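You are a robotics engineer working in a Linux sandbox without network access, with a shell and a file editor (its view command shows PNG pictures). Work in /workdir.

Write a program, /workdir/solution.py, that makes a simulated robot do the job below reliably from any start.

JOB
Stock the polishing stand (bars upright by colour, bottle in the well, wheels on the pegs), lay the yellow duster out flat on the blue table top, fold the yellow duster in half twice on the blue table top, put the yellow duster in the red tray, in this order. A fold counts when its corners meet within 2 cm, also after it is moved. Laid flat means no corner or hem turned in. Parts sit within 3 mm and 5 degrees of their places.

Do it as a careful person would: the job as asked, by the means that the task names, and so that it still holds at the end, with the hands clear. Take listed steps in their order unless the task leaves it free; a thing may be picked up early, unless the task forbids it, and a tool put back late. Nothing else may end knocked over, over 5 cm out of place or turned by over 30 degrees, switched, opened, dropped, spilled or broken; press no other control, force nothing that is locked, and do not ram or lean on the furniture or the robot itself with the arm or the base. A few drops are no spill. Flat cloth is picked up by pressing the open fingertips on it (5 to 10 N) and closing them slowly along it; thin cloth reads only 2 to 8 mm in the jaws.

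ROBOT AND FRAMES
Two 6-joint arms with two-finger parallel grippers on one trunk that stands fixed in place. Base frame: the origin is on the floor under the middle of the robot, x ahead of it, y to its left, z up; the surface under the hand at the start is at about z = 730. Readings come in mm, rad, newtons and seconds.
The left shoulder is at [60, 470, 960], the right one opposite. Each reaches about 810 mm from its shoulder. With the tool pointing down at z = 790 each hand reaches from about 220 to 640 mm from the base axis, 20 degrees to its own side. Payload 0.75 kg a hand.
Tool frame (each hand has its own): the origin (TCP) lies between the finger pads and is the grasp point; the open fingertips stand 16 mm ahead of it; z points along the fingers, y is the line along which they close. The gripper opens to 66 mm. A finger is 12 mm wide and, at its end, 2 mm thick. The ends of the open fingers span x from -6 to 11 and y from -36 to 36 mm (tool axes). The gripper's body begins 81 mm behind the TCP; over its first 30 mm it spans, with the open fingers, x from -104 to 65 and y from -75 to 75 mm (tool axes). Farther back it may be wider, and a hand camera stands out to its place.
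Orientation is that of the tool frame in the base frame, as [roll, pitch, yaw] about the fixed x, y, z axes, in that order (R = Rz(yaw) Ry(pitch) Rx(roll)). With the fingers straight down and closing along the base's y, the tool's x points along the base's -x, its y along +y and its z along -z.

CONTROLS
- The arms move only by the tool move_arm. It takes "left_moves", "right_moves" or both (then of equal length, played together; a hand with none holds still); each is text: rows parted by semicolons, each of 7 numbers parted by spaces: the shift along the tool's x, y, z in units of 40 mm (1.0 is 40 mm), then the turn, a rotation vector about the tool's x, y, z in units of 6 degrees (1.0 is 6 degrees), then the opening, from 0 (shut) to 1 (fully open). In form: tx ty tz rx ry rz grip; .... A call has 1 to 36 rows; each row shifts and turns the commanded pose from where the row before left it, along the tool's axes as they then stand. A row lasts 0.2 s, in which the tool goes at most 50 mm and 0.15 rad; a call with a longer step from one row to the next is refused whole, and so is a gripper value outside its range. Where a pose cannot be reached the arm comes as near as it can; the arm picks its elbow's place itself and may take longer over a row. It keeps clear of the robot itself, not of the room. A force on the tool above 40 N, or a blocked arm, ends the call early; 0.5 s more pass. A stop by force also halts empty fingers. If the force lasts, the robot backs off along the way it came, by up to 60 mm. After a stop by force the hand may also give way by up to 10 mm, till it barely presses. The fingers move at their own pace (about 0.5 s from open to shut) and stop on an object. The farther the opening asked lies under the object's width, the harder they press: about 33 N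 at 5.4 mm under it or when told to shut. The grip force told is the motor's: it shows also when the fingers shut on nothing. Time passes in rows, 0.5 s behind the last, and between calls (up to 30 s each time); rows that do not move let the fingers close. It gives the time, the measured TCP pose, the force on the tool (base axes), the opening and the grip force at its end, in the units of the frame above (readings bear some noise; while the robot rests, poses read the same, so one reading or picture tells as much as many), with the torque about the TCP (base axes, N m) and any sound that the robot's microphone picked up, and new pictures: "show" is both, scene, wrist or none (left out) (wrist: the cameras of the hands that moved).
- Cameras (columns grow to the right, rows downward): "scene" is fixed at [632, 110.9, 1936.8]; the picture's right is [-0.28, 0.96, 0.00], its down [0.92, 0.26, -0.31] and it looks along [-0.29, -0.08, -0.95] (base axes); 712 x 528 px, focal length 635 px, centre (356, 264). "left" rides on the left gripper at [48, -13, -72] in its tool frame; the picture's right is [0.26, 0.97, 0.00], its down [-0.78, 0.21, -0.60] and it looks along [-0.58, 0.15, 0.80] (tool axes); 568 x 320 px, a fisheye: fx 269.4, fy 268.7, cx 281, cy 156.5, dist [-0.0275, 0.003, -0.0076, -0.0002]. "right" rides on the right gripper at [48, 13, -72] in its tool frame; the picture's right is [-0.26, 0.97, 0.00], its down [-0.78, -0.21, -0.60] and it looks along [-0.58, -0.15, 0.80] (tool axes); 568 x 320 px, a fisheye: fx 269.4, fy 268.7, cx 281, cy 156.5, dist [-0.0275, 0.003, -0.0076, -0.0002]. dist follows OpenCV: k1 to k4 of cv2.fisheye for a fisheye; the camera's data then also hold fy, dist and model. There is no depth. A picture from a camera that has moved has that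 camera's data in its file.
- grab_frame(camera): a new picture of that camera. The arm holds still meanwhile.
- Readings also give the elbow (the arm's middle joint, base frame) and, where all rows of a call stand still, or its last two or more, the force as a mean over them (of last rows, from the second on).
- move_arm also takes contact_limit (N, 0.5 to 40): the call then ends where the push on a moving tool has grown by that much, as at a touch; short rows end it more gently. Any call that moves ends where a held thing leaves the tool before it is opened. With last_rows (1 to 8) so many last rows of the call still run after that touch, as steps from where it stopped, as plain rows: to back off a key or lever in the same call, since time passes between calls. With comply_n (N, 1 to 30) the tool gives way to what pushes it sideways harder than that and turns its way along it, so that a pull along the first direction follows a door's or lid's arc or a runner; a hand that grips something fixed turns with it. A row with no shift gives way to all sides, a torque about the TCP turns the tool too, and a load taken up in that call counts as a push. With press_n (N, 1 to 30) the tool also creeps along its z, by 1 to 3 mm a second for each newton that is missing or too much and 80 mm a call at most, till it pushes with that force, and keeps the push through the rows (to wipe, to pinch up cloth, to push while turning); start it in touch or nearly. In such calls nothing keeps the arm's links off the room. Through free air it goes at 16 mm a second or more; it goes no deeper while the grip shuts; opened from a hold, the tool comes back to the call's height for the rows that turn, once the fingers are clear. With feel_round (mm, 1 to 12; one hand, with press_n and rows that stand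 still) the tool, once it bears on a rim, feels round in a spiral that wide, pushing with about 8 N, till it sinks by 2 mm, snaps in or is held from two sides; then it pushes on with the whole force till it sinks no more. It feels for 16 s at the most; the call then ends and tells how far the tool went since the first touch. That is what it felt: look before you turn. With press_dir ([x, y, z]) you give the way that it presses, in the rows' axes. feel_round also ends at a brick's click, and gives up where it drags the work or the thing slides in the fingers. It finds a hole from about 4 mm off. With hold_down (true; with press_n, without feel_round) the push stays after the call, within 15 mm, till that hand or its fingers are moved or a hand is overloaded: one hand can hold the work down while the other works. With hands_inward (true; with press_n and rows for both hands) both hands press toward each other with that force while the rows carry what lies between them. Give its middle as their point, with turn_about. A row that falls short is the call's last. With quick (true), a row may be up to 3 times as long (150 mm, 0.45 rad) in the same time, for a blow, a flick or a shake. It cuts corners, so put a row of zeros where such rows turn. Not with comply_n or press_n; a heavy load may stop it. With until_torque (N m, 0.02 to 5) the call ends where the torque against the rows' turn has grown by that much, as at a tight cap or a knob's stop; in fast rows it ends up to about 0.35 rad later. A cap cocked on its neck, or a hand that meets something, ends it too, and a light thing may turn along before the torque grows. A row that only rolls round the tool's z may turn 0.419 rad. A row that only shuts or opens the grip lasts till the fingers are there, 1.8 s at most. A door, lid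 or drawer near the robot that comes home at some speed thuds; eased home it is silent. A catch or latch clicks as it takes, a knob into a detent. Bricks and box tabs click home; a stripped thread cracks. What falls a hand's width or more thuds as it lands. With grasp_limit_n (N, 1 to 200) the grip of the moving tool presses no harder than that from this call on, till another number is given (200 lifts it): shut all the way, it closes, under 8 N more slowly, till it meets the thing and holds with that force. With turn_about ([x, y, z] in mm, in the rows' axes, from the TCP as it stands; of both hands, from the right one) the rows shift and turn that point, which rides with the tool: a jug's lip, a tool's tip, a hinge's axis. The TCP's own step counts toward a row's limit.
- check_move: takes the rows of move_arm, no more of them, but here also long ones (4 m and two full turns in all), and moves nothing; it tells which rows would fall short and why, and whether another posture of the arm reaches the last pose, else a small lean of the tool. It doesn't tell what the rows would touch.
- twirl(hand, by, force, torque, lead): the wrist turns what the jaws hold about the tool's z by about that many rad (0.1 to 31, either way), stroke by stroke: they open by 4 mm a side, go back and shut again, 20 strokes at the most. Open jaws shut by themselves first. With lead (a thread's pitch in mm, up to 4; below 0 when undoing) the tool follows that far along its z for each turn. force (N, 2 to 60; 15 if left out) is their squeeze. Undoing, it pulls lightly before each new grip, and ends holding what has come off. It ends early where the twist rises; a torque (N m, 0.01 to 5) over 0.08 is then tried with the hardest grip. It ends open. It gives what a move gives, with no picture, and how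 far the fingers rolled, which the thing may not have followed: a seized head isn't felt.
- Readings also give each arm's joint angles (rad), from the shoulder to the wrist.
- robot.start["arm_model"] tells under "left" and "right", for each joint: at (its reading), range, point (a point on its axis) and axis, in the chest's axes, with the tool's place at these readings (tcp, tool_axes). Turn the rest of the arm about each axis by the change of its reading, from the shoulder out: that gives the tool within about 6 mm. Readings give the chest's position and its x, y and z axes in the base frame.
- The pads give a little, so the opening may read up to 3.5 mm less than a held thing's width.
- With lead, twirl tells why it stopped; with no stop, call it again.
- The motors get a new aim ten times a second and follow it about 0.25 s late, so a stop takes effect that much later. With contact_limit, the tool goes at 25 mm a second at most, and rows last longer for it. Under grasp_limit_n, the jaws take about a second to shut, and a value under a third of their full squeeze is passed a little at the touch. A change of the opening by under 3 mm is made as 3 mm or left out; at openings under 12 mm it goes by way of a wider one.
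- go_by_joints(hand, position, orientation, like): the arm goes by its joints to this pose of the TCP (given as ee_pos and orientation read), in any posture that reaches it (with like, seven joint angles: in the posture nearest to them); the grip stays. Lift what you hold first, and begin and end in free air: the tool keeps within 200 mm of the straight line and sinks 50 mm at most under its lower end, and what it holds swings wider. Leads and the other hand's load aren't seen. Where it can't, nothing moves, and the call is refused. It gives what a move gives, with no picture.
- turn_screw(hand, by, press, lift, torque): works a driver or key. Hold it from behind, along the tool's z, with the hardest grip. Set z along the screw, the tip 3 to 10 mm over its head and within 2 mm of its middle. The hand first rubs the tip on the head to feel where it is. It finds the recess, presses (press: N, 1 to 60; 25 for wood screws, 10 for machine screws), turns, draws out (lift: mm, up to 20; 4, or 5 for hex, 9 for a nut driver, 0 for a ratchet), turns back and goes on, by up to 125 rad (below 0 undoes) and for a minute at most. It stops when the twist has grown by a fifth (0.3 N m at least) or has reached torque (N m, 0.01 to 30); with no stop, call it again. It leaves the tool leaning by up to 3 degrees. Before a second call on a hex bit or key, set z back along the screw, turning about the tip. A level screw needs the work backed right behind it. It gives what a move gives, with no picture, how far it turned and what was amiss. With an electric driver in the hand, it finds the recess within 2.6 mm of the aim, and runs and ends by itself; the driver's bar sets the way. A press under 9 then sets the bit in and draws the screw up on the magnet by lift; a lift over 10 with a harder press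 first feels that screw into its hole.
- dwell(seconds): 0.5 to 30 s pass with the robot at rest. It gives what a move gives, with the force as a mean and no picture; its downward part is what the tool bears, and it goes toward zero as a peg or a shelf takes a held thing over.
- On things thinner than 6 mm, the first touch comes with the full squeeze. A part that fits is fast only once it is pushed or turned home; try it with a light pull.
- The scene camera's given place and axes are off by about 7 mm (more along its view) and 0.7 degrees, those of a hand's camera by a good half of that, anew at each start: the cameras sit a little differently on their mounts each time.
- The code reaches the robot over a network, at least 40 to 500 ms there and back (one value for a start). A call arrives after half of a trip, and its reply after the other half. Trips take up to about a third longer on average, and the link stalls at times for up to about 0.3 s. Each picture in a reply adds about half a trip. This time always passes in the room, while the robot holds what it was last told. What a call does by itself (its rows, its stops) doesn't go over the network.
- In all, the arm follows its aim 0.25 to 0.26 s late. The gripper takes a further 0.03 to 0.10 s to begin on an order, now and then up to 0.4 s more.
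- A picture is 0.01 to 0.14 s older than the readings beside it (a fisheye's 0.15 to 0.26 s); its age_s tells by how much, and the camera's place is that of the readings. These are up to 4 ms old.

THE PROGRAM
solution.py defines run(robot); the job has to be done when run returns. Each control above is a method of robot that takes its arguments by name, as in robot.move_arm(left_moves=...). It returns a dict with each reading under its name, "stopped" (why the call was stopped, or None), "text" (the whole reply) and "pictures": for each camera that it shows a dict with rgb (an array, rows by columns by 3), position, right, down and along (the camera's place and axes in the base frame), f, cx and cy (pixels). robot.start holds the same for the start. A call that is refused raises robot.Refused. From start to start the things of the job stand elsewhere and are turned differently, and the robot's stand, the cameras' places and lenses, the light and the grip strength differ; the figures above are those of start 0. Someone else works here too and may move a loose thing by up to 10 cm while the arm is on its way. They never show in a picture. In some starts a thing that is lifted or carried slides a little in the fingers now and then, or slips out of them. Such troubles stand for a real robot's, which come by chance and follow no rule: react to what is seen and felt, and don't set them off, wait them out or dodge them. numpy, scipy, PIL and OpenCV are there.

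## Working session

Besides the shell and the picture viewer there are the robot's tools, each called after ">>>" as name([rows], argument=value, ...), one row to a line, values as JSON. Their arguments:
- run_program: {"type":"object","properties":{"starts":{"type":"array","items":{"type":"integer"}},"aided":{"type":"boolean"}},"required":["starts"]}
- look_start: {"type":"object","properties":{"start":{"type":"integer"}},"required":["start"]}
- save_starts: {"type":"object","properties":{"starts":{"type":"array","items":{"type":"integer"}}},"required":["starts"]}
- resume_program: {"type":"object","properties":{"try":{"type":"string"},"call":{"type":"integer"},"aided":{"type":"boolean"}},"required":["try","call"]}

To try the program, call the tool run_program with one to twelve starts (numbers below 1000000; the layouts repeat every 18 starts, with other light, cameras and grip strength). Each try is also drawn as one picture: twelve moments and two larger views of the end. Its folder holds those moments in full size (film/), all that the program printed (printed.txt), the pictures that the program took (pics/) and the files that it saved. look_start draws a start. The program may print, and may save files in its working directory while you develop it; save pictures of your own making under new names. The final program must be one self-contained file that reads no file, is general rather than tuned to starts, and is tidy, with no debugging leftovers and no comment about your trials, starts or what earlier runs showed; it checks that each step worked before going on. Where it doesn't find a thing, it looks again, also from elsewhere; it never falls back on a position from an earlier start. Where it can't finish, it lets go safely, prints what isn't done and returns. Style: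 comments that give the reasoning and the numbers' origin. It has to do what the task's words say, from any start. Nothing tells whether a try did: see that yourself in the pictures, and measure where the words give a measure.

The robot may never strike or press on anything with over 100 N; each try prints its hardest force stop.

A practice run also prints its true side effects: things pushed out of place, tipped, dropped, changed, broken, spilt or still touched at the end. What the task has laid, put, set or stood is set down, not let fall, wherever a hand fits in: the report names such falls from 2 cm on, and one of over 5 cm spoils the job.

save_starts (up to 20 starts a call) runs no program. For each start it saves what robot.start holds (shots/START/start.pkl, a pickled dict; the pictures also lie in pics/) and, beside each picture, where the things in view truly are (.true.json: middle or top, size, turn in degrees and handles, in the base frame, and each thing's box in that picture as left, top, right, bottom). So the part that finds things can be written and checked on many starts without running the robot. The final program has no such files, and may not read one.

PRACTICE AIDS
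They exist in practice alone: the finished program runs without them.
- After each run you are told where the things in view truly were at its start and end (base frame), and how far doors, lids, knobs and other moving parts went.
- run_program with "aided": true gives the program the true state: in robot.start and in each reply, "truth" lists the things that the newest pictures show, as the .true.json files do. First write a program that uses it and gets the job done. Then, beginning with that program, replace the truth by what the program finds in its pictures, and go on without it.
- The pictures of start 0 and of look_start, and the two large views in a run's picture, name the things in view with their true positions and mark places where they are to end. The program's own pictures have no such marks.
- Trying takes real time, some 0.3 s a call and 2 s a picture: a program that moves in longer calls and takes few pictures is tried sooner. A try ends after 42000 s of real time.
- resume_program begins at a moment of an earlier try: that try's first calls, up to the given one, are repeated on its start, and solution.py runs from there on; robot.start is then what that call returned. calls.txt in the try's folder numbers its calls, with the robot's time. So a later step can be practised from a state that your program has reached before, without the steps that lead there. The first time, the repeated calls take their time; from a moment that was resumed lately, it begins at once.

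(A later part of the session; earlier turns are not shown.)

```bash
cd /workdir && cat src/45_room.py src/55_cloth.py src/60_hands.py src/70_duster.py
```

```text
# ---------------------------------------------------------------- keeping the hand clear

TIP_X = 3.4                             # the middle of the fingertips along the tool's x
FLIGHT = 105.0                          # over the table; the tallest thing, the bottle in its well, is 86


def spaced(*ranges):
    return np.array(list(itertools.product(*(np.linspace(a, b, int((b - a) / 14) + 2) if b > a else [a]
                                             for a, b in ranges))))


# The gripper's body as described, and a box round the camera.
HAND_BODY = np.vstack([spaced((-104, 65), (-75, 75), (-81, -81)), spaced((30, 72), (-34, 34), (-61, -61)),
                       spaced((72, 72), (-34, 34), (-110, -75)), spaced((65, 65), (-75, 75), (-125, -95)),
                       spaced((-104, -104), (-40, 40), (-125, -95)), spaced((45, 45), (-40, 40), (-200, -140))])


def hand_points(width):
    """Points on the hand in the tool frame. The fingers widen and thicken from their tips on."""
    fingers = [(x, side * (width / 2 + out), TIP - up) for up in range(0, 76, 6) for side in (-1, 1)
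               for x in (-1.4 - 0.19 * up, 8.2 + 0.15 * up) for out in (0.0, 2 + 0.6 * up)]
    return np.vstack([fingers, HAND_BODY])


class Columns:
    """Obstacles as upright columns: (pose, half sizes, rounding, top over the table) each."""

    def __init__(self, columns):
        self.middles = np.array([pose.p[:2] for pose, *_ in columns])
        self.turns = np.exp(-1j * np.array([pose.yaw for pose, *_ in columns]))
        self.halves, self.radii, self.tops = (np.array([column[k] for column in columns], float) for k in (1, 2, 3))

    def clearance(self, points):
        local = ((points[:, None, :2] - self.middles) @ (1, 1j)) * self.turns
        dx, dy = np.abs(local.real) - self.halves[:, 0], np.abs(local.imag) - self.halves[:, 1]
        aside = np.hypot(dx.clip(0), dy.clip(0)) + np.maximum(dx, dy).clip(None, 0) - self.radii
        over = points[:, 2:] - TABLE_Z - self.tops
        return (np.hypot(aside.clip(0), over.clip(0)) + np.maximum(aside, over).clip(None, 0)).min()


class Pilot(Finder):
    """Moves the hands between the things."""

    def obstacles(self, but=None):
        stand = self.stand
        columns = [(on_table(PLATFORM_X - 500, 0), (500, 590), 0, PLATFORM_Z - TABLE_Z),
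                   (self.table * Pose((TABLE_HALF[0] + 470, 0, 0)), (500, 2000), 0, 2000),    # the wall's rails
                   (self.tray, (TRAY_HALF, TRAY_HALF), 0, TRAY_RIM),
                   (stand * Pose((np.mean(RACK[:2]), np.mean(RACK[2:]), 0)),
                    (np.ptp(RACK[:2]) / 2, np.ptp(RACK[2:]) / 2), 0, RACK_TOP),
                   (stand * Pose((*WELL, 0)), (0, 0), WELL_RADIUS, RACK_TOP)]
        columns += [(stand * Pose((*peg, 0)), (0, 0), 5, PEG_TOP) for peg in PEGS]
        for part in self.loose + self.seated:
            if part is but:
                continue
            top = part.points[:, 2].max() - TABLE_Z
            if part.upright and part.kind != "bar":
                columns.append((part.pose, (0, 0), SHAPES[part.kind][:, 0].max(), top))
            else:
                (x, y), size, angle = cv2.minAreaRect(part.points[:, :2].astype(np.float32))
                columns.append((on_table(x, y, angle * DEG), np.divide(size, 2), 0, top))
        return Columns(columns)

    def fly(self, arm, goal, load=np.zeros((0, 3)), opening=None, but=None):
        """Swing to a goal, by the lowest arc that keeps the hand and its load (tool frame) clear."""
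        columns, here = self.obstacles(but), arm.pose
        points = np.vstack([hand_points(max(arm.width, opening or 0)), load])
        enough = min(15.0, columns.clearance(here(points)) - 3, columns.clearance(goal(points)) - 3)
        ways = []
        for height in (0, FLIGHT + 10, FLIGHT + 50, FLIGHT + 100):
            a, b = (pose.raised(max(0.0, TABLE_Z + height - pose(points)[:, 2].min())) for pose in (here, goal))
            path = (line(here, a) if a.p[2] > here.p[2] else []) + arm.swing(b, a)
            path += line(b, goal) if b.p[2] > goal.p[2] else []
            ways.append((min(columns.clearance(pose(points)) for pose in path), path))
            if ways[-1][0] > enough:
                break
        return self.play({arm: max(ways, key=lambda way: way[0])[1]}, None if opening is None else {arm: opening})
# ---------------------------------------------------------------- seeing the duster

SIDE = 270.0                            # of the square duster, measured in pictures of it lying flat
STEP = 2.0


def cross(a, b):
    return a[..., 0] * b[..., 1] - a[..., 1] * b[..., 0]


class Corner:
    """A point of the outline with the directions of the two borders that leave it."""

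    def __init__(self, point, legs, bow):
        self.point, self.legs, self.bow = point, legs, bow
        self.inward = unit(legs[0] + legs[1])
        self.angle = np.arccos(np.clip(legs[0] @ legs[1], -1, 1))

    @property
    def square(self):
        """Like the duster's own corner when it lies flat: straight hems at a right angle."""
        return abs(self.angle - np.pi / 2) < 13 * DEG and self.bow < 2.5

    def inside(self, depth):
        return self.point + depth * self.inward


class Cloth:
    """The duster's outline on the table, counterclockwise, with a point every STEP mm."""

    def __init__(self, view, blob, height):
        self.view = view
        contours = cv2.findContours(blob.astype(np.uint8), cv2.RETR_EXTERNAL, cv2.CHAIN_APPROX_NONE)[0]
        pixels = gaussian_filter1d(max(contours, key=len)[:, 0].astype(float), 1.0, axis=0, mode="wrap")
        pixels = self.on_edge(pixels)
        points = view.lift(pixels, height)[:, :2]
        if cross(points, np.roll(points, -1, 0)).sum() < 0:
            points = points[::-1]
        along = np.r_[0, np.cumsum(norm(points - np.roll(points, -1, 0)))]
        self.outline = np.array([np.interp(np.arange(0, along[-1], STEP), along[:-1], axis) for axis in points.T]).T
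        self.area = cross(points, np.roll(points, -1, 0)).sum() / 2
        self.middle = view.lift(mask_pixels(blob).mean(0), height)[:2]
        pixels = view.project(np.c_[self.outline, np.full(len(self.outline), TABLE_Z + height)])
        columns, rows = np.rint(pixels).astype(int).T
        self.free = view.shows(pixels) & grown(view.clear, -3)[rows.clip(0, blob.shape[0] - 1),
                                                               columns.clip(0, blob.shape[1] - 1)]

    def on_edge(self, pixels):
        """Move border pixels to where the colour is half way from yellow to its surroundings."""
        along = unit(np.roll(pixels, -2, 0) - np.roll(pixels, 2, 0))
        normals, offsets = np.c_[-along[:, 1], along[:, 0]], np.arange(-3, 3.1, 0.5)
        yellow = self.view.colours(pixels[:, None] + offsets[:, None] * normals[:, None]) @ (1.0, 0.3, -1.0)
        change = np.diff(yellow, axis=1) ** 2
        shift = change @ (offsets[1:] - 0.25) / (change.sum(1) + 1e-6)
        return pixels + gaussian_filter1d(shift, 1.0, mode="wrap")[:, None] * normals

    def corners(self):
        """The outline's convex bends, sharpest first."""
        points, span = self.outline, int(30 / STEP)
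        back, ahead = unit(np.roll(points, span, 0) - points), unit(np.roll(points, -span, 0) - points)
        angles = np.arctan2(cross(ahead, back), np.sum(ahead * back, 1)) % (2 * np.pi)
        found = []
        for k in np.argsort(angles):
            around = np.arange(k - span, k + span + 1) % len(points)
            if angles[k] > 140 * DEG or angles[around].min() < angles[k] or not self.free[around[5:-5]].all():
                continue
            lines, bow = [], 0.0
            for side in (1, -1):
                leg = (k + side * np.arange(int(8 / STEP), int(60 / STEP))) % len(points)
                leg = points[leg[self.free[leg]]] if self.free[leg].sum() > 8 else points[leg]
                axes = np.linalg.svd(leg - leg.mean(0))[2]
                lines.append((leg.mean(0), axes[0] * np.sign(axes[0] @ (leg.mean(0) - points[k]))))
                bow = max(bow, np.abs((leg - leg.mean(0)) @ axes[1]).max())
            (a, u), (b, v) = lines
            meet = a + u * cross(b - a, v) / (cross(u, v) + 1e-9)
            blunt = norm(meet - points[k])
            found.append(Corner(meet if blunt < 8 else points[k], (u, v), max(bow, blunt / 3)))
        return found

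    def rectangle(self):
        """Corners of the rectangle along whose sides most of the outline runs, counterclockwise."""
        points = self.outline[self.free]
        (x, y), size, angle = cv2.minAreaRect(points.astype(np.float32))

        def misses(v):
            local = np.abs((points - v[:2]) @ rot_z(v[2])[:2, :2])
            return (local - v[3:]).max(1)

        v = least_squares(misses, [x, y, angle * DEG, size[0] / 2, size[1] / 2], loss="cauchy",
                          f_scale=2.0, x_scale=[1, 1, 0.01, 1, 1]).x
        return v[:2] + (v[3:] * [(1, 1), (-1, 1), (-1, -1), (1, -1)]) @ rot_z(v[2])[:2, :2].T

    def shortfall(self, corners):
        """How far the outline stays from the worst of these corners."""
        return max(norm(self.outline - corner).min() for corner in corners)


def sides_of(corners):
    return norm(corners - np.roll(corners, -1, 0))


def cloth_in(view, height=2.0):
    """The duster as a picture shows it, taken to lie so high over the table; None if it doesn't show."""
    found = blobs(grown(grown(view.painted("yellow"), 2), -2), 300)
    return Cloth(view, found[0], height) if found else None
# ---------------------------------------------------------------- pinching and carrying cloth

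PINCH = np.array([TIP_X, 0.0, TIP])     # where the fingertips meet, in the tool frame
SPAN = 36.0                             # the opening with which a pinch begins
CARRY_LEANS = np.arange(-24, 70, 3) * DEG


def tips_at(point, heading, lean):
    R = hand_turn(heading, lean)
    return Pose(point - R @ PINCH, R)


def tips(arm):
    return arm.pose(PINCH)


def holding(arm):
    return 0.8 < arm.width < 16         # empty jaws read 0, a pinch of the duster 2 and more


def bearing(arm, point):
    """The heading from the shoulder to a point: leaning this way lengthens the reach most."""
    return np.arctan2(point[1] - arm.shoulder[1], point[0] - arm.shoulder[0])


def attitude(pose):
    """Heading and lean, as hand_turn takes them."""
    heading = np.arctan2(-pose.R[0, 1], pose.R[1, 1])
    return heading, np.arctan2(pose.R[:, 2] @ rot_z(heading)[:, 0], -pose.R[2, 2])


class Pincher(Stocker):

    def carried(self, arm, points, heading=None):
        """Poses that take the fingertips through the points. The hand ends turned to `heading`, or else
        in line with the arm, and it leans as little as its reach and the things around it allow."""
        first, lean = attitude(arm.pose)
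        last = 0.0 if heading is None else wrap(heading - bearing(arm, points[-1]))
        offs = np.linspace(wrap(first - bearing(arm, tips(arm))), last, len(points) + 1)[1:]
        columns, body = self.obstacles(), hand_points(8)
        change = np.abs(CARRY_LEANS - CARRY_LEANS[:, None])
        change += 99 * (change > 7 * DEG)
        totals, options, choices = 9 * np.abs(CARRY_LEANS - lean), [], []
        for point, off in zip(points, offs):
            poses = [tips_at(point, bearing(arm, point) + off, lean) for lean in CARRY_LEANS]
            costs = 0.3 * np.abs(CARRY_LEANS) + [100 * max(0.0, 0.05 - arm.room(pose))
                                                 + 0.3 * max(0.0, 15 - columns.clearance(pose(body))) for pose in poses]
            options.append(poses)
            choices.append((totals + change).argmin(1))
            totals = (totals + change).min(1) + costs
        path, k = [], totals.argmin()
        for poses, choice in zip(options[::-1], choices[::-1]):
            path.insert(0, poses[k])
            k = choice[k]
        gap, room = min(columns.clearance(pose(body)) for pose in path), min(arm.room(pose) for pose in path)
        if gap < 8 or room < 0: note("CARRY TIGHT", arm.name, gap, room)
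        return path

    def carry(self, ways, speed=22.0, headings=None):
        """Take the fingertips along {arm: way points}; the hands pass their way points together."""
        ways = {arm: np.array([tips(arm), *points]) for arm, points in ways.items()}
        lengths = np.r_[0, np.cumsum(np.max([norm(np.diff(way, axis=0)) for way in ways.values()], 0) + 1e-3)]
        marks = lengths[-1] * eased(lengths[-1] / speed)
        self.play({arm: self.carried(arm, np.array([np.interp(marks, lengths, axis) for axis in way.T]).T,
                                     (headings or {}).get(arm)) for arm, way in ways.items()})

    def pinch_pose(self, arm, spot, heading=None, give=np.pi):
        """The best pose for pinching at a spot, within `give` of a heading either way round; or None."""
        columns, points, point = self.obstacles(), hand_points(SPAN), at(spot, 0)
        best = None, -np.inf
        for off, lean in itertools.product(np.arange(-90, 91, 10) * DEG, np.arange(-25, 46, 5) * DEG):
            yaw = bearing(arm, point) + off
            miss = 0.0 if heading is None else abs(wrap(yaw - heading, np.pi))
            pose = tips_at(point, yaw, lean)
            if miss > give or min(arm.room(pose), arm.room(hovering(pose, 75))) < 0.02:
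                continue
            gap = min(columns.clearance(way(points)) for way in (pose, hovering(pose, 75)))
            merit = min(gap, 20) / 20 - 2 * abs(lean) - miss - 0.25 * abs(off)
            if gap > 4 and merit > best[1]:
                best = pose, merit
        return best[0]

    def pinch(self, arm, pose, shift=np.zeros(3)):
        """Press the open fingertips on the table at a pose and close them, going by `shift` meanwhile."""
        self.fly(arm, hovering(pose, 75), opening=SPAN)
        self.go(arm, hovering(pose, 18), speed=15)
        self.play({arm: [pose.raised(9)]})
        self.press(arm, 6, 8)
        here = arm.pose
        note("pressed", arm.name, here.p - pose.p, arm.force, "lean", attitude(pose)[1] / DEG)
        widths = np.array([30.0, 24.0, 18.0, 13.0, 0.0, 0.0])       # the jaws take no small steps under 12 mm
        self.play({arm: [here.moved((1 - width / SPAN) * shift) for width in widths]}, {arm: widths}, pressing=True,
                  press_n=6, press_dir=list(arm.aim_R.T @ -UP), grasp_limit_n=200)
        note("pinched", arm.name, arm.pose.p - pose.p, arm.force, arm.width)
        return holding(arm)

    def let_go(self, *arms):
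        self.hold_still({arm: 24.0 for arm in arms}, 2)
        self.play({arm: line(arm.pose, hovering(arm.pose, FLIGHT), 15) for arm in arms})

    def tauten(self):
        """Draw the left hand away from the right till the cloth pulls. Returns how far apart they are."""
        arm = self.left
        for _ in range(3):
            apart = tips(arm) - tips(self.right)
            self.hold_still({arm: 0}, 10, press_n=4, press_dir=list(arm.aim_R.T @ unit(apart)))
            note("tauten", norm(apart), norm(tips(arm) - tips(self.right)), arm.force)
            if norm(tips(arm) - tips(self.right)) < norm(apart) + 18 or not (holding(arm) and holding(self.right)):
                break
        return norm(tips(arm) - tips(self.right))
# ---------------------------------------------------------------- spreading the duster

GRAB = 24.0                             # corners are pinched this far in from their points


class Spreader(Pincher):

    @property
    def bed(self):
        """The middle of the duster's place: between stand and tray, as near as platform and table allow."""
        near = max(PLATFORM_X + 78, self.table.p[0] - TABLE_HALF[0] + 30)
        stand = self.stand(box_points(*STAND_BOX))[:, 1].max()
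        tray = self.tray(TRAY)[:, 1].min()
        # The right arm is the one that runs out of reach when the table stands far to the left.
        return np.array([near + SIDE / 2, np.clip(100.0, stand + SIDE / 2 + 25, (stand + tray) / 2)])

    def duster(self, height=2.0):
        for _ in range(3):
            cloth = cloth_in(self.look(), height)
            if cloth:
                return cloth
        raise Failed("the duster was not found")

    def both(self, middle, across, apart, *stations):
        """Way points for both hands, `apart` along `across`; a station is (ahead of `middle`, height)."""
        ahead = np.array([across[1], -across[0]])
        return {arm: [at(middle + side * apart / 2 * across + step * ahead, height) for step, height in stations]
                for arm, side in ((self.left, 1), (self.right, -1))}

    def hoist(self, middle, across, step, height):
        """Lift what both hands hold till it hangs taut. Returns how far apart they are, 0 if one lost it."""
        apart = norm(tips(self.left) - tips(self.right))
        ways = self.both(middle, across, apart, (step, height))
        self.carry({arm: [(2 * tips(arm) + way[0]) / 3 + height / 4 * UP, way[0]] for arm, way in ways.items()})
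        apart = self.tauten() if holding(self.left) and holding(self.right) else 0.0
        return apart if holding(self.left) and holding(self.right) else 0.0

    def trail(self):
        """Let the duster hang from the left hand and lay it down trailing. What hung lowest, one of its
        own corners, then lies flat at the far end. Returns that end."""
        x, y = self.bed
        start = np.array([x - 60, min(y - 150, -10.0)])
        self.carry({self.left: [tips(self.left) + 130 * UP, at(start, SIDE * np.sqrt(2) + 18)]})
        self.hold_still({self.left: 0}, 3)
        self.carry({self.left: [at(start + (50, 365), 70)]})
        cloth = self.duster()
        return max(cloth.corners(), key=lambda corner: norm(corner.point - tips(self.left)[:2]), default=None)

    def take_diagonal(self, cloth):
        """Get one of the duster's own corners into the right hand, and a point across from it into the left."""
        ends = sorted(cloth.corners(), key=lambda corner: -norm(corner.point - cloth.middle))
        poses = [self.pinch_pose(self.left, end.inside(GRAB)) for end in ends] + [self.pinch_pose(self.left, cloth.middle)]
        pose = next((pose for pose in poses if pose), None)
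        for _ in range(3):
            if not pose or not self.pinch(self.left, pose):
                return False
            end = self.trail()
            cloth_truth(self, "trailed")
            if not end or not holding(self.left):
                return False
            length = norm(end.point - tips(self.left)[:2])
            note("END", end.point, end.angle / DEG, end.bow, length)
            pose = self.pinch_pose(self.right, end.inside(GRAB))
            if pose and length > 0.95 * SIDE:
                return self.pinch(self.right, pose)
            self.let_go(self.left)
            pose = self.pinch_pose(self.left, end.inside(GRAB))
        return False

    def take_neighbour(self):
        """Lay the duster down from its diagonal, and move the left hand to a corner next to the right one's.

        It hangs like a tent. Laid down forward, the front flap goes under and the back one lies flat.
        """
        across, middle = rot_z(-35 * DEG)[:2, 1], self.bed + (35, -5)
        apart = self.hoist(middle, across, -130, 235)
        cloth_truth(self, "tent")
        if not apart:
            return False
        self.carry(self.both(middle, across, apart - 15, (-130, 235), (-125, 135), (0, 25)))
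        self.let_go(self.left)
        self.park(self.left)
        held = tips(self.right)[:2]

        def doubt(corner):
            to_hand = held - corner.point
            return (abs(norm(to_hand) - (SIDE - GRAB / 1.4)) / 25 + abs(corner.angle - np.pi / 2) / (20 * DEG)
                    + np.arccos(min(1.0, max(leg @ unit(to_hand) for leg in corner.legs))) / (20 * DEG))

        corners = sorted(self.duster().corners(), key=doubt)
        cloth_truth(self, "triangle")
        for corner in corners:
            note("APEX", corner.point, corner.angle / DEG, corner.bow, doubt(corner))
            pose = self.pinch_pose(self.left, corner.inside(GRAB))
            if pose and doubt(corner) < 3.5:
                return self.pinch(self.left, pose)
        return False

    def lay_out(self):
        """Let the duster hang from two corners and lay it on its place, from the near edge to the far one."""
        across, edge = np.array([0.0, 1.0]), SIDE / 2
        apart = self.hoist(self.bed, across, -edge - 35, SIDE + 25)
        cloth_truth(self, "sheet")
        if apart:
            self.carry(self.both(self.bed, across, apart - 6, (-edge - 35, SIDE + 10), (-edge + 15, SIDE - 35),
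                                 (edge - 65, 30), (edge - 20, 9)), speed=18)
            cloth_truth(self, "laid")

    def release(self):
        """Put down whatever the hands hold, and take them out of the picture."""
        low = [arm for arm in self.arms if holding(arm)]
        high = [arm for arm in low if tips(arm)[2] > TABLE_Z + 32]
        if high:
            self.carry({arm: [at(self.bed + (0, 100 * np.sign(arm.shoulder[1])), 20)] for arm in high})
        shut = [arm for arm in self.arms if arm.width < 16]
        if shut:
            self.let_go(*shut)
        self.park()
```

```bash
cd /workdir && cat dev/debug.py dev/main_d2.py dev/sv.py dev/resume.txt build.py
```

```text
import pickle, time, traceback
np.set_printoptions(suppress=True, precision=1, linewidth=220)
_OUT = open('out.txt', 'w')
_STATE = {'n': 0, 't': 0, 'log': [], 'w0': time.time()}
def note(*words):
    print('[%d %.0fs %.0fw]' % (_STATE['n'], _STATE['t'], time.time() - _STATE['w0']), *[('%.2f' % w if isinstance(w, float) else w) for w in words], file=_OUT, flush=True)
class Spy:
    def __init__(s, robot): s.r = robot; s.start = robot.start; s.Refused = robot.Refused; s.truth = robot.start.get('truth')
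    def __getattr__(s, name):
        def call(**k):
            r = getattr(s.r, name)(**k); _STATE['n'] += 1; _STATE['t'] = r.get('time', _STATE['t'])
            if r.get('truth'): s.truth = r['truth']
            s.last = r
            if r.get('stopped'): note('STOP', r['stopped'][:70])
            ex = [l for l in r['text'].split('\n') if not l.startswith(('time', 'left_', 'right_', 'chest', 'left joints', 'right joints', 'taken', 'stopped'))]
            if ex: note('TEXT', ' / '.join(ex)[:200])
            return r
        return call
_look = World.look
def _spy_look(self, arm=None):
    v = _look(self, arm)
    d = dict(rgb=v.rgb.astype(np.uint8), lens=v.lens.__dict__, p=v.pose.p, R=v.pose.R, clear=np.packbits(v.clear), ref=v.reference, name=arm.name if arm else 'scene',
             truth=getattr(self.robot, 'truth', None), hands={a.name: (a.pose.p, a.pose.R, a.width) for a in self.arms}, given={k: self.given[k] + self.errors[k] for k in ('stand', 'table') if k in self.given})
    pickle.dump(d, open('v%03d.pkl' % _STATE['n'], 'wb'))
    v.number = _STATE['n']
    return v
World.look = _spy_look
def save_world(w, f='world.pkl'):
    pickle.dump(dict(errors=w.errors, given={k: (v.p, v.R) if isinstance(v, Pose) else v for k, v in w.given.items()}, refs=w.references), open(f, 'wb'))
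class _P(pickle.Pickler):
    def persistent_id(s, o):
        if isinstance(o, Pose): return ('Pose', o.p, o.R)
        if isinstance(o, Part): return ('Part', o.colour, o.pose.p, o.pose.R)
        if isinstance(o, Arm): return ('Arm', o.name)
        if isinstance(o, (View, Matches, Spy)): return ('none',)
        return None
def checkpoint(w, tag=''):
    note('CHECKPOINT', tag)
    d = {k: v for k, v in w.__dict__.items() if k not in ('robot', 'sightings', 'left', 'right', 'arms')}
    _P(open('ck%03d.pkl' % _STATE['n'], 'wb')).dump(dict(w=d, arms={a.name: a.__dict__ for a in w.arms}, n=_STATE['n'], truth=w.robot.truth))
def restore(cls, robot, path):
    w = cls.__new__(cls); w.robot = Spy(robot); w.left = Arm.__new__(Arm); w.right = Arm.__new__(Arm); w.arms = (w.left, w.right); w.sightings = []
    class U(pickle.Unpickler):
        def persistent_load(s, i): return Pose(i[1], i[2]) if i[0] == 'Pose' else getattr(w, i[1]) if i[0] == 'Arm' else Part(i[1], Pose(i[2], i[3])) if i[0] == 'Part' else None
    d = U(open(path, 'rb')).load(); w.__dict__.update(d['w'])
    for k, v in d['arms'].items(): getattr(w, k).__dict__.update(v)
    _STATE['n'] = d['n']
    if not w.robot.truth: w.robot.truth = d['truth']
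    return w
def resumed(robot):
    """The checkpoint, of those named in dev/resume.txt, that fits the state in which this run begins."""
    if robot.start['time'] < 0.5: return None
    class U(pickle.Unpickler):
        def persistent_load(s, i): return i
    def miss(path):
        d = U(open(path, 'rb')).load()
        return sum(norm(d['arms'][n]['read_pose'][1] - robot.start[n + '_ee_pos']) for n in ('left', 'right'))
    paths = ['/workdir/runs/' + l.strip() for l in open('/workdir/dev/resume.txt') if l.strip()]
    best = min(paths, key=miss); note('resumed', best, miss(best))
    return best
def true(w, name): return [t for t in (w.robot.truth or []) if t['name'] == name]
def cloth_truth(w, tag=''):
    if tag in ('tent', 'sheet', 'laid') or tag.endswith('!'): w.look()
    t = true(w, 'yellow duster')
    if not t: note(tag, 'no cloth truth'); return None
    c = np.array(t[0]['own_corners']); c[:, 2] -= 730
    note(tag, 'CLOTH', c.astype(int).tolist(), 'sides', np.round(norm(c - np.roll(c, -1, 0))).astype(int).tolist(), 'top', t[0]['top_z'] - 730, 'open', t[0].get('lies_open'))
    return c
def run(robot):
    w = restore(Spreader, robot, resumed(robot))
    try:
        cloth = w.duster(); cloth_truth(w, 'start'); note('bed', w.bed)
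        if w.take_diagonal(cloth):
            checkpoint(w)
            if w.take_neighbour():
                checkpoint(w)
                w.lay_out()
        w.release()
        cloth = w.duster(); cloth_truth(w, 'end'); r = cloth.rectangle()
        note('RECT', r.tolist(), sides_of(r), cloth.shortfall(r), cloth.area ** .5); checkpoint(w)
    except Exception:
        note(traceback.format_exc())
"""python3 dev/sv.py cols run:num ... : top-view crops (scene) or raw wrist pictures, with true corners marked"""
import sys; sys.path.insert(0,'/workdir/dev')
from off import *
def topview(v,res=1.2,h=2,marks=True):
    tx,ty=v.d['given']['table'][:2]; x0=max(320,tx-160)
    xs=np.arange(x0-130,x0+300,res); ys=np.arange(ty-230,ty+330,res)
    P=np.stack([*np.meshgrid(xs,ys,indexing='ij'),np.full((len(xs),len(ys)),730.+h)],-1)
    px=v.project(P).astype(np.float32)
    im=cv2.remap(v.rgb.astype(np.uint8),px[...,0],px[...,1],cv2.INTER_CUBIC)
    if marks:
        for t in v.truth or []:
            if t['name']=='yellow duster':
                for k,c in enumerate(t['own_corners']):
                    q=v.lift(v.project(np.array(c)),h); u=(int((q[1]-ys[0])/res),int((q[0]-xs[0])/res))
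                    cv2.circle(im,u,2,(255,0,255),-1); cv2.putText(im,str(k),(u[0]+4,u[1]-3),0,.4,(255,0,255),1)
    return im
if __name__=='__main__':
    ims=[];labels=[]
    for a in sys.argv[2:]:
        run,nums=a.split(':'); d=glob.glob('/workdir/runs/%s*'%run)[0]
        fs=sorted(glob.glob(d+'/v*.pkl')) if nums=='all' else [d+'/v%03d.pkl'%int(n) for n in nums.split(',')]
        for f in fs:
            v=load(f); labels.append(run+' '+f[-7:-4])
            ims.append(topview(v) if v.name=='scene' else cv2.resize(img(v),None,fx=.82,fy=.82,interpolation=cv2.INTER_AREA))
    show(ims,int(sys.argv[1]),1,labels)
013_start0/ck199.pkl
013_start1/ck179.pkl
013_start3/ck207.pkl
013_start7/ck196.pkl
import sys,glob
parts=sorted(glob.glob('/workdir/src/*.py'))
txt='\n\n'.join(open(p).read().strip('\n')+'\n' for p in parts)
if len(sys.argv)>1:
    txt+='\n\n'+open('/workdir/dev/debug.py').read()+'\n\n'+open(sys.argv[1]).read()
open('/workdir/solution.py','w').write(txt)
open('/workdir/dev/lib.py','w').write('\n\n'.join(open(p).read() for p in parts))
```

```bash
cd /workdir && cat src/40_parts.py src/50_stock.py
```

```text
# ---------------------------------------------------------------- finding the parts

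def lathed(*profile):
    return np.vstack([ring(radius, z, 20) for radius, z in profile])


# Each kind about its middle, own z up as it is to stand. `coloured` leaves out the bottle's white cap.
SHAPES = {"bar": box_points(-11, 11, -17, 17, -36, 36),
          "bottle": lathed((16, -40), (16, 12), (9, 40)),
          "wheel": lathed((25, -9), (25, 9))}
COLOURED = dict(SHAPES, bottle=lathed((16, -40), (16, 12), (14, 19), (9, 26)))
TRAY_HALF, TRAY_RIM, TRAY_FLOOR = 105.0, 25.0, 4.0
TRAY = box_points(-TRAY_HALF, TRAY_HALF, -TRAY_HALF, TRAY_HALF, 0, TRAY_RIM)
KINDS = {"blue": "bar", "green": "bar", "brown": "bar", "red": "bottle", "grey": "wheel"}
# The ways a kind can rest on the table: upright first, then as it may lie after a fall.
ON_SIDE = rot_y(np.pi / 2)
STANCES = {"bar": [np.eye(3), ON_SIDE, ON_SIDE @ rot_z(np.pi / 2)], "bottle": [np.eye(3), ON_SIDE],
           "wheel": [np.eye(3)]}


def resting(kind, x, y, yaw=0.0, stance=np.eye(3)):
    return Pose(at((x, y), -(SHAPES[kind] @ stance[2]).min()), rot_z(yaw) @ stance)


def drum_edges(radius, low, high, eye, rims):
    """The two sides of a cylinder about z, and what shows from `eye` of the rims at these heights."""
    edges = []
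    for z in rims:
        rim = edge_ring((0, 0, z), radius, ANY, -1, int(2.5 * radius))
        end_shows = eye[2] > high if z == high else eye[2] < low
        edges.append(rim[end_shows | (np.sum(rim[:, 3:6] * (eye - rim[:, :3]), 1) > 0)])
    if norm(eye[:2]) > 1.3 * radius:
        for side in (-1, 1):
            out = rot_z(np.arctan2(eye[1], eye[0]) + side * np.arccos(radius / norm(eye[:2])))[:, 0]
            edges.append(edge_line(radius * out + low * UP, radius * out + high * UP, out, ANY, 2.0))
    return edges


def part_edges(kind, eye):
    """The edges of a part that show from `eye`, in its own frame."""
    if kind == "wheel":
        face = 9.0 * np.sign(eye[2])
        return np.vstack(drum_edges(25.0, -9, 9, eye, (-9, 9)) + [edge_ring((0, 0, face), 5.5, ANY, 1, 24)])
    if kind == "bottle":
        return np.vstack(drum_edges(16.0, -40, 12, eye, [-40]) + drum_edges(8.7, 27, 40, eye, [40]))
    half, edges = np.diag(SHAPES[kind].max(0)), []
    for k, a, b in itertools.product(range(3), (-1, 1), (-1, 1)):
        faces = a * half[k - 1], b * half[k - 2]
        if any((eye - face) @ face > 0 for face in faces):
            edges.append(edge_line(sum(faces) - half[k], sum(faces) + half[k], unit(faces[0]), ANY, 2.0))
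    return np.vstack(edges)


def sharpened(view, kind, pose_of, spread, reaches=(5, 3, 2)):
    """The pose pose_of(x) at which a part's edges lie on the picture's, and the share of them that do."""
    x, hits, sought = fit_edges(view, lambda eye: part_edges(kind, eye.p), lambda x: pose_of(x).inv() * view.pose,
                                spread, reaches)
    return pose_of(x), hits / max(sought, 30)


class Part:
    def __init__(self, colour, pose, match=1.0):
        self.colour, self.kind, self.pose, self.match = colour, KINDS[colour], pose, match

    @property
    def upright(self):
        return abs(self.pose.R[2, 2]) > 0.9

    @property
    def points(self):
        return self.pose(SHAPES[self.kind])


class Outline:
    """The free border of a patch of colour, to which the outline of a convex body is fitted."""

    def __init__(self, view, blob):
        self.view, self.blob = view, blob
        contours = cv2.findContours(blob.astype(np.uint8), cv2.RETR_EXTERNAL, cv2.CHAIN_APPROX_NONE)[0]
        border = np.vstack(contours)[:, 0]
        border = border[view.shows(border) & grown(view.clear, -2)[border[:, 1], border[:, 0]]]
        # Outlines are convex in a pinhole picture, so work in one that looks straight at the patch.
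        ahead = view.lens.rays(mask_pixels(blob).mean(0))
        across = unit(np.cross((0, 1, 0), ahead))
        self.axes = np.c_[across, np.cross(ahead, across), ahead]
        self.border = self.flat(view.lens.rays(border[::max(1, len(border) // 120)]))

    def flat(self, camera_points):
        X = camera_points @ self.axes
        return X[:, :2] / np.maximum(X[:, 2:], 1e-3) * self.view.lens.focal[0]

    def misses(self, points):
        """Pixels by which the border lies outside the body's outline."""
        flat = self.flat(self.view.pose.inv()(points))
        hull = flat[cv2.convexHull(flat.astype(np.float32), returnPoints=False)[:, 0]]
        sides = unit(np.roll(hull, -1, 0) - hull)
        normals = np.c_[sides[:, 1], -sides[:, 0]]
        return (self.border @ normals.T - np.sum(normals * hull, 1)).max(1) + 1.0    # colour ends a pixel early

    def fit(self, shape, pose_of, spread):
        """The pose pose_of(x) that fits best. A last unknown takes up how generously the patch was cut."""
        spread = np.r_[spread, 1.5]
        x = np.zeros(len(spread))
        for scale in (6.0, 1.2):
            x = least_squares(lambda v: np.r_[softened(self.misses(pose_of(v[:-1])(shape)) + v[-1], scale),
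                                              2 * v / spread], x, x_scale=spread, max_nfev=15).x
        return pose_of(x[:-1])

    def match(self, points):
        """The overlap of patch and body, as a part of what either covers in the clear."""
        body, blob = self.view.silhouette(points), grown(self.blob, 1)
        return np.sum(body & blob & self.view.clear) / max(1, np.sum((body | blob) & self.view.clear))


def part_in(view, blob, colour):
    """The resting part that explains a patch best, or None."""
    kind, outline, found = KINDS[colour], Outline(view, blob), []
    if len(outline.border) < 12:
        return None
    for stance in STANCES[kind]:
        lying = stance[2, 2] < 0.5
        x, y, _ = view.lift(mask_pixels(blob).mean(0), resting(kind, 0, 0, 0, stance).p[2] - TABLE_Z)
        yaws = np.arange(0, 180, 45) if kind == "bar" else np.arange(0, 360, 60) if lying else [0]
        for yaw in np.radians(yaws):
            pose = outline.fit(COLOURED[kind], lambda v: resting(kind, x + v[0], y + v[1], yaw + v[2], stance),
                               (30, 30, 1.0))
            # A part counts as fallen only where that explains its patch clearly better.
            found.append(Part(colour, pose, outline.match(pose(COLOURED[kind])) - 0.05 * lying))
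        if max(part.match for part in found) > 0.86:
            break
    part = max(found, key=lambda part: part.match)
    rough = part.pose
    part.pose = sharpened(view, kind, lambda v: rough.moved((v[0], v[1], 0), v[2] * UP), (4, 4, 0.3), (3, 2, 2))[0]
    return part


def tracked(view, part):
    """The part where a picture has it, if that is close to its known place. It need not show whole."""
    pose, share = sharpened(view, part.kind, lambda v: part.pose.moved((v[0], v[1], 0), v[2] * UP),
                            (3, 3, 0.05), (10, 6, 3, 2))
    body = view.silhouette(pose(COLOURED[part.kind])) & view.clear
    coloured = view.painted(part.colour)[body].sum() / max(body.sum(), 200)
    note("tracked", part.colour, share, coloured, pose.p - part.pose.p)
    return Part(part.colour, pose, share) if min(share, coloured) > 0.3 and share + coloured > 1.05 else None


def patches(view, colour, region):
    """Patches of a part's colour with holes and notches filled, each with its area in mm2."""
    mask = view.painted(colour) & region
    if colour == "grey":
        mask &= view.light > 0.8 * np.median(view.light[region & view.clear])
    for blob in blobs(grown(grown(mask, -1), 1), 40):
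        pixels = mask_pixels(blob)
        filled = cv2.fillConvexPoly(blob.astype(np.uint8), cv2.convexHull(pixels.astype(np.int32)), 1) > 0
        distance = norm(view.lift(pixels.mean(0), 20) - view.pose.p)
        yield filled, filled.sum() * (distance / view.lens.focal[0]) ** 2


class Finder(World):
    """Keeps track of the loose parts."""

    def __init__(self, robot):
        super().__init__(robot)
        self.loose, self.seated, self.tray, self.heap = [], [], None, np.zeros((0, 3))

    def find_tray(self, view):
        """The tray is the one large red thing on the table. True if it is found."""
        for blob, area in patches(view, "red", self.over_table(view.spots(), 10)):
            if area > 15000:
                outline, (x, y, _) = Outline(view, blob), view.lift(mask_pixels(blob).mean(0), 10)
                fits = [outline.fit(TRAY, lambda v: on_table(x + v[0], y + v[1], yaw + v[2]), (40, 40, 1.0))
                        for yaw in (0.0, 45 * DEG)]
                best = max(fits, key=lambda pose: outline.match(pose(TRAY)))
                if outline.match(best(TRAY)) > 0.85:
                    self.tray = on_table(*best.p[:2], wrap(best.yaw, np.pi / 2))
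                    return True
        return False

    def on_stand(self, points, margin=0.0):
        return (np.abs(self.stand.inv()(points)[..., :2]) < np.add(PLATE_HALF, margin)).all(-1)

    def parts_seen(self, view):
        region = self.over_table(view.spots(), 10) | self.over_table(view.spots(80), 10)
        stand = view.silhouette(self.stand(box_points(*STAND_BOX)))
        for body in [part.points for part in self.seated] + [self.tray(TRAY)]:
            region &= ~grown(view.silhouette(body), 3)
        region &= ~grown(grown(view.painted("yellow"), -1), 4)      # the duster's shaded folds look brown
        seen = []
        for colour, kind in KINDS.items():
            found = []
            for blob, area in patches(view, colour, region & ~grown(stand, 2) if kind == "wheel" else region):
                # From a bar's end face (750 mm2) to its broadside (2900), less what may be hidden.
                part = part_in(view, blob, colour) if 450 < area < 5000 else None
                if part and part.match > 0.62 and self.over_table(part.pose.p, -5):
                    found.append(part)
            found.sort(key=lambda part: -part.match)
            seen += found[:len(PEGS) if kind == "wheel" else 1]
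        return seen

    def notice(self, view):
        """Bring the loose parts up to date with a picture. Returns those that it shows."""
        def plain(part):
            shown = view.shows(view.project(part.points)).mean()
            return shown > 0.7 and norm(part.pose.p - view.pose.p) < 380 if view.arm else shown > 0.55

        def same(a, b):
            return a.colour == b.colour and (a.kind != "wheel" or norm(a.pose.p - b.pose.p) < 40)

        def gone(part):
            return plain(part) and not view.painted(part.colour)[view.silhouette(part.points)].mean() > 0.25

        seen = [part for part in self.parts_seen(view) if plain(part)]
        if view.arm is None:
            self.heap = view.lift(mask_pixels(grown(view.painted("yellow"), -1))[::10], 10)
        self.loose = seen + [old for old in self.loose if not any(same(old, new) for new in seen) and not gone(old)]
        return seen
# ---------------------------------------------------------------- stocking the stand

SYMMETRIES = {"bar": [np.eye(3), np.diag([-1, -1, 1]), np.diag([1, -1, -1]), np.diag([-1, 1, -1])],
              "bottle": [rot_z(k * 15 * DEG) for k in range(24)]}
SYMMETRIES["wheel"] = SYMMETRIES["bottle"]
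# N. The plastic bottle gets a light grip; a wheel needs a firm one, or the peg's top tips it in the jaws.
SQUEEZE = {"bar": 28.0, "bottle": 20.0, "wheel": 40.0}


class Grip:
    """A way to hold a kind of part: `tool` is the tool's pose in the part's frame."""

    def __init__(self, kind, heading, lean):
        # The fingers cross the part's axis at `cross` and end `beyond` it: high on a bar and clear of
        # the rack, on the bottle's straight side, and with 3 mm to spare under them on a wheel.
        cross, beyond = {"bar": (23.0, 12.0), "bottle": (2.0, 12.0), "wheel": (1.5, 5.5)}[kind]
        if lean < -40 * DEG:
            beyond = 5.0                # these grips are for a fallen part, which lies low
        R = hand_turn(heading, lean)
        self.tool = Pose(cross * UP + R @ (-TIP_X, 0, beyond - TIP), R)
        self.width = np.ptp(SHAPES[kind] @ R[:, 1])
        self.opening = min(FULL_OPEN, self.width + 16)
        self.square = abs(np.sin(2 * heading)) < 0.1


# Leaning forward lengthens the reach. A fallen part is stood up by leaning from +42 to -48 degrees.
LEANS = np.radians([0, 8, 16, 24, 31, 37, 42, 46, 50, -12, -24, -36, -48, -90])
# Where a bar's faces can't be got at, it is taken across a diagonal and moved into the open.
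DIAGONAL = np.arctan2(11, 17)
GRIPS = {kind: [Grip(kind, heading, lean) for lean in LEANS for heading in headings]
         for kind, headings in (("bar", (0, np.pi / 2, DIAGONAL, -DIAGONAL)), ("bottle", [0]), ("wheel", [0]))}


def hovering(tool, height):
    """The tool drawn back along the fingers till their tips are so high over the table."""
    tips = tool((TIP_X, 0, TIP))[2] - TABLE_Z
    return tool.backed(max(0.0, height - tips) / -tool.R[2, 2])


class Seat:
    """A part's place. `rim` is how far over it the part meets the pocket, well or peg."""

    def __init__(self, colour, pose, rim=0.0):
        self.colour, self.pose, self.rim = colour, pose, rim


class Stocker(Pilot):

    def seats(self):
        """Bars, bottle, wheels. The far seats come first, so that no filled one is in the hand's way."""
        def seat(colour, xy, top):
            return Seat(colour, self.stand * Pose((*xy, PLATE_TOP - SHAPES[KINDS[colour]][:, 2].min())), top - PLATE_TOP)

        def far_first(seats):
            return sorted(seats, key=lambda seat: -norm(seat.pose.p - self.right.shoulder))

        order = max(itertools.permutations(range(3)), key=lambda order: self.tag_votes[range(3), order].sum())
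        return (far_first([seat(BAR_COLOURS[k], pocket, RACK_TOP) for k, pocket in zip(order, POCKETS)])
                + [seat("red", WELL, RACK_TOP)] + far_first([seat("grey", peg, PEG_TOP) for peg in PEGS]))

    def merit(self, arm, tool, opening, underside, columns):
        """How well a hand fits at a pose, and the gap that it leaves to other things; None if it can't be there."""
        if abs(tool.R[2, 1]) > 0.2 or tool.R[2, 2] > -0.55 or arm.room(tool) < 0:
            return None
        hover = hovering(tool, FLIGHT)
        room = min(arm.room(pose) for pose in (tool, hover, tool.raised(FLIGHT)))
        points = hand_points(opening)
        if room < 0 or tool(points)[:, 2].min() < underside + 2 or tool(HAND_BODY)[:, 2].min() < underside + 12:
            return None
        gap = min(columns.clearance(pose(points)) for pose in (tool, tool.toward(hover, 0.5), hover))
        q = arm.solve(tool)
        lean = np.arccos(min(1.0, -tool.R[2, 2]))
        return min(gap, 14) + 30 * min(room, 0.2) - 7 * lean - 2 * abs(q[3]) - 1.5 * abs(q[5]), gap

    def holds(self, part, pose, spare, least):
        """For each arm and grip, the best tool pose at a part's pose, with a gap of at least `least`."""
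        columns, best = self.obstacles(part), {}
        underside = pose(SHAPES[part.kind])[:, 2].min()
        for arm, grip, turn in itertools.product(self.arms, GRIPS[part.kind], SYMMETRIES[part.kind]):
            tool = pose * Pose(R=turn) * grip.tool
            merit = self.merit(arm, tool, min(grip.width + spare, FULL_OPEN), underside, columns)
            if merit and merit[1] >= least and merit[0] > best.get((arm, grip), (-99,))[0]:
                best[arm, grip] = merit[0], tool
        return best

    def free_spots(self, part):
        """Places on the table where a part can be set down to be taken anew, the roomiest nearby first."""
        columns, spots = self.obstacles(part), []
        for x, y in itertools.product(range(-190, 120, 40), range(-440, 200, 40)):
            spot = self.table((x, y, 0))
            gap = min(columns.clearance(spot[None]), norm(self.heap - spot).min(initial=999))
            if gap > 55 and not self.on_stand(spot, 45):
                spots.append((min(gap, 110) - 0.08 * norm(spot - part.pose.p), spot[:2]))
        return [spot for _, spot in sorted(spots, key=lambda pair: -pair[0])[:14]]

    def plan(self, part, seat):
        """The next carry on the way to the seat: arm, grip, the tool's pose at both ends, and the goal."""
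        def carry(picks, puts, goal):
            common = [key for key in picks if key in puts and (key[1].square or goal is not seat)]
            if common:
                key = max(common, key=lambda key: picks[key][0] + puts[key][0] + 30 * key[1].square)
                return (*key, picks[key][1], puts[key][1], goal)
            return None

        for least in (7.0, 2.0):
            picks, finals = self.holds(part, part.pose, 16, least), self.holds(part, seat.pose, 8, least)
            if carry(picks, finals, seat):
                return carry(picks, finals, seat)
            # No one grip suits both ends: go by way of a free spot, turning the part or standing it up.
            yaws = self.stand.yaw + np.radians((0, 90, 45, 135) if part.kind == "bar" else [0])
            spots = self.free_spots(part) if picks and finals else []
            for spot, yaw in itertools.product(spots, yaws):
                stop = Seat(part.colour, resting(part.kind, *spot, yaw))
                between = self.holds(part, stop.pose, 16, 10.0)
                if carry(between, finals, seat) and carry(picks, between, stop):
                    return carry(picks, between, stop)
            for spot, yaw in itertools.product([] if part.upright else spots[:5], np.radians(range(0, 360, 45))):
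                stop = Seat(part.colour, Pose(at(spot, part.pose.p[2] - TABLE_Z), rot_z(yaw) @ part.pose.R))
                between = self.holds(part, stop.pose, 16, 10.0)
                if carry(between, self.holds(part, resting(part.kind, *spot), 16, 10.0), stop) and \
                        carry(picks, between, stop):
                    return carry(picks, between, stop)
        return None

    def search(self, colour):
        """Look for loose parts of a colour: from above, then with the hands out of the way, then with them."""
        def found():
            return [part for part in self.loose if part.colour == colour]

        self.notice(self.look())
        if not found():
            self.park()
            self.notice(self.look())
        for y, x in itertools.product(range(-400, 401, 160), (-150, 60)):
            if found():
                break
            spot = self.table((x, y, 0))
            arm = min(self.arms, key=lambda arm: norm(arm.shoulder - spot))
            for yaw, lean in ((0, 0), (0, 25), (70, 0), (-70, 0), (130, 0), (-130, 0)):
                pose = self.viewpoint(arm, spot, np.arctan2(*(spot - arm.shoulder)[1::-1]) + yaw * DEG, lean * DEG, 200)
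                if pose:
                    self.park(self.other(arm))
                    self.fly(arm, pose, opening=FULL_OPEN)
                    self.notice(self.look(arm))
                    break
        return found()

    def pick(self, arm, part, grip, tool):
        """Take a part. Returns it as last seen, or None if it isn't where the plan had it or isn't gripped."""
        self.park(self.other(arm))
        top = part.points[:, 2].max() - TABLE_Z
        self.fly(arm, hovering(tool, FLIGHT + 10), opening=FULL_OPEN)
        for height in (top + 14, 0):
            view = self.look(arm)
            near = [new for new in (self.notice(view) if height else []) if new.colour == part.colour
                    and norm(new.pose.p - part.pose.p) < 15]
            seen = near[0] if near else tracked(view, part)
            turns = [rotvec(seen.pose.R @ turn @ part.pose.R.T) for turn in SYMMETRIES[part.kind]] if seen else [UP]
            turn = min(turns, key=norm) * (part.kind == "bar" or not part.upright)
            self.loose = [other for other in self.loose if other is not part and other is not seen] + [seen] * bool(seen)
            if not seen or norm(turn) > 15 * DEG:
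                note("pick: not seen or turned", part.colour, turn)
                self.go(arm, hovering(tool, FLIGHT + 10))
                return None
            note("pick: seen", part.colour, seen.match, seen.pose.p - part.pose.p, turn[2] / DEG)
            turn = rot_z(turn[2])
            tool, part = Pose(seen.pose.p + turn @ (tool.p - part.pose.p), turn @ tool.R), seen
            if height:
                self.go(arm, hovering(tool, height), speed=15, opening=grip.opening)
        self.go(arm, tool.backed(8), speed=10)
        self.go(arm, tool, speed=5)
        self.hold_still({arm: 0}, 2, grasp_limit_n=SQUEEZE[part.kind])
        note("pick: shut", arm.width, grip.width, arm.pose.p - tool.p)
        if not (-7 if grip.square else -25) < arm.width - grip.width < 2.5:
            self.hold_still({arm: grip.opening})
            self.go(arm, hovering(tool, FLIGHT + 10), speed=15)
            return None
        return part

    def held_pose(self, view, part, held):
        """Where the part sits in the tool frame, given where it last sat; None if the picture doesn't tell.

        Between the jaws it can slide along the tool's x and z, and turn about y.
        """
        hand = view.arm.pose

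        def slid(start):
            return lambda v: hand * Pose(v[:3], rot(v[3:])) * start

        def spread(mm, degrees):
            return mm, 0.7, mm, 0.7 * DEG, degrees * DEG, 0.7 * DEG

        starts = [held] + [Pose((x, 0, z), rot_y(turn * DEG)) * held
                           for x, z, turn in ((0, 5, 0), (0, 10, 0), (5, 3, 0), (-5, 3, 0), (0, 2, 10), (0, 2, -10))]
        near = grown(view.silhouette(hand(held(SHAPES[part.kind]))), 50)
        for blob, _ in itertools.islice(patches(view, part.colour, near), 0 if part.kind == "wheel" else 1):
            starts.insert(1, hand.inv() * Outline(view, blob).fit(COLOURED[part.kind], slid(held), spread(8, 10)))
        best = None, 0.4
        for start in starts:
            pose, share = sharpened(view, part.kind, slid(start), spread(3, 2), (7, 4, 2, 2))
            if share > best[1] + 0.05:
                best = hand.inv() * pose, share
            if best[1] > 0.7:
                break
        note("held", best[1], best[0] and (best[0].p - held.p, rotvec(best[0].R @ held.R.T) / DEG))
        return best[0]

    def stand_shift(self, view, hidden):
        """What carries the stand from its calibrated place to where this picture has it."""
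        for body in [hidden] + [part.points for part in self.seated + self.loose]:
            view.cover(body, 4)
        guess = self.seen_from(view, "stand")
        x, hits, sought = fit_edges(view, STAND_EDGES, lambda x: guess.moved(x[:3], x[3:]),
                                    [2.0] * 3 + [0.3 * DEG] * 3, (6, 4, 2, 2))
        note("stand shift", hits, sought, x[:3], x[3:] / DEG)
        if hits < max(25, 0.5 * sought):
            return Pose()
        return view.pose * guess.moved(x[:3], x[3:]).inv() * self.stand.inv()

    def lower(self, arm, tool, rim):
        """Take the held part down to where the tool is at `tool`. True if it gets there."""
        def over():
            return arm.pose.p[2] - tool.p[2]

        def aside():
            return norm((arm.pose.p - tool.p)[:2])

        # Each call starts from the measured pose, so short steps take out the joints' lag. They all
        # go down: after a step up the shoulder would stick while the wrist swings the part outward.
        self.go(arm, tool.raised(rim + 15), speed=10)
        while over() > rim + 4.5 and arm.width > 10:
            before = over()
            if self.play({arm: [tool.raised(before - 4.0)]}) or (over() > before - 0.3 and arm.force[2] > 20):
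                return False
        note("entry", arm.pose.p - tool.raised(rim).p)
        if aside() > 5 or arm.width < 10:
            return False
        self.press(arm, 4, over())
        if over() > rim - 6 > 0 and aside() < 4 and arm.width > 10:
            self.hold_still({arm: 0}, 3, press_n=5, press_dir=list(arm.aim_R.T @ -UP), feel_round=4)
            note("felt", arm.pose.p - tool.p)
        if 2.5 < over() < max(rim - 6, 10) and arm.width > 10:
            self.press(arm, 10, over())
        note("down", arm.pose.p - tool.p)
        return over() < max(5.0, 0.3 * rim) and aside() < 6 and arm.width > 10

    def refuge(self, arm, part, held):
        """A place to set the held part down: upright in a free spot, else back where it came from."""
        columns = self.obstacles()
        for spot, yaw in itertools.product(self.free_spots(part), np.radians(range(0, 360, 30))):
            pose = resting(part.kind, *spot, yaw)
            merit = self.merit(arm, pose * held.inv(), FULL_OPEN, TABLE_Z, columns)
            if merit and merit[1] > 5 and arm.room(pose * held.inv()) > 0.05:
                return Seat(part.colour, pose)
        return Seat(part.colour, part.pose)

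    def put(self, arm, part, grip, tool, seat):
        """Carry the part just gripped to a seat and leave it there. False if it has to be found anew."""
        held, aim = grip.tool.inv(), tool * grip.tool.inv()
        shape = SHAPES[part.kind]
        held = Pose(arm.pose.inv()(part.pose.p) * (1, 0, 1), held.R)
        self.loose = [other for other in self.loose if other is not part]
        # Straight up, unless something stands so close that the part is better drawn out along the fingers.
        here, columns = arm.pose, self.obstacles()
        gaps = [columns.clearance(pose(held(shape))) for pose in (here.raised(30), here.backed(30))]
        self.go(arm, here.raised(FLIGHT) if gaps[0] > min(8.0, gaps[1]) else here.backed(FLIGHT), speed=20)
        for tries_left in range(5, -1, -1):
            # A part that has turned in the jaws may have put its seat out of reach.
            if tries_left == 1 or arm.room(aim * held.inv()) < -0.04:
                seat = self.refuge(arm, part, held)
                aim = seat.pose
            # From back along the fingers the camera has both the part and the stand in view.
            tool = aim * held.inv()
            if arm.width > 10:
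                self.fly(arm, tool.backed((seat.rim + 32) / -tool.R[2, 2]), held(shape))
            if arm.width < 10:
                note("dropped")
                self.hold_still({arm: FULL_OPEN})
                self.park(arm)
                return False
            view = self.look(arm)
            held = self.held_pose(view, part, held) or held
            shift = self.stand_shift(view, arm.pose(held(shape))) if seat.rim else Pose()
            tool = shift * aim * held.inv()
            if tries_left and arm.room(aim * held.inv()) < -0.04:
                continue
            self.go(arm, Pose(at(tool.p, arm.pose.p[2] - TABLE_Z), tool.R), speed=15)
            if self.lower(arm, tool, seat.rim) or not tries_left:
                break
            self.go(arm, tool.raised(seat.rim + 32), speed=10)
        self.hold_still({arm: min(FULL_OPEN, grip.width + (8 if seat.rim else 16))}, 2)
        self.go(arm, hovering(tool, aim(shape)[:, 2].max() - TABLE_Z + 20), speed=10)
        self.go(arm, hovering(tool, FLIGHT + 10), opening=FULL_OPEN)
        placed = Part(part.colour, aim)
        if seat.rim and tracked(self.look(arm), Part(part.colour, shift * aim)):
            self.seated.append(placed)
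            return True
        if not seat.rim:
            self.loose.append(placed)
        return False

    def fill(self, seat):
        for _ in range(10):
            plans = [(part, self.plan(part, seat)) for part in self.search(seat.colour)]
            plans = [(part, plan) for part, plan in plans if plan]
            if not plans:
                continue
            part, (arm, grip, pick, put, goal) = max(plans, key=lambda pair: pair[1][4] is seat)
            note("PLAN", part.colour, part.pose.p, arm.name, "lean", np.arccos(-pick.R[2, 2]) / DEG, "width", grip.width, "direct", goal is seat)
            part = self.pick(arm, part, grip, pick)
            if part and self.put(arm, part, grip, put, goal):
                return
        raise Failed("a %s is not in the stand" % KINDS[seat.colour])

    def stock(self):
        if not any(self.find_tray(self.look()) for _ in range(3)):
            raise Failed("the tray was not found")
        for seat in self.seats():
            self.fill(seat)
        self.park()
```

```bash
cd /workdir && python3 build.py dev/main_d2.py && wc -l solution.py && ls runs | tail -12
```

```text
1891 solution.py
012_start14
012_start17
012_start3
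012_start5
012_start7
012_start8
013_start0
013_start1
013_start3
013_start7
014_start0
015_start3
```

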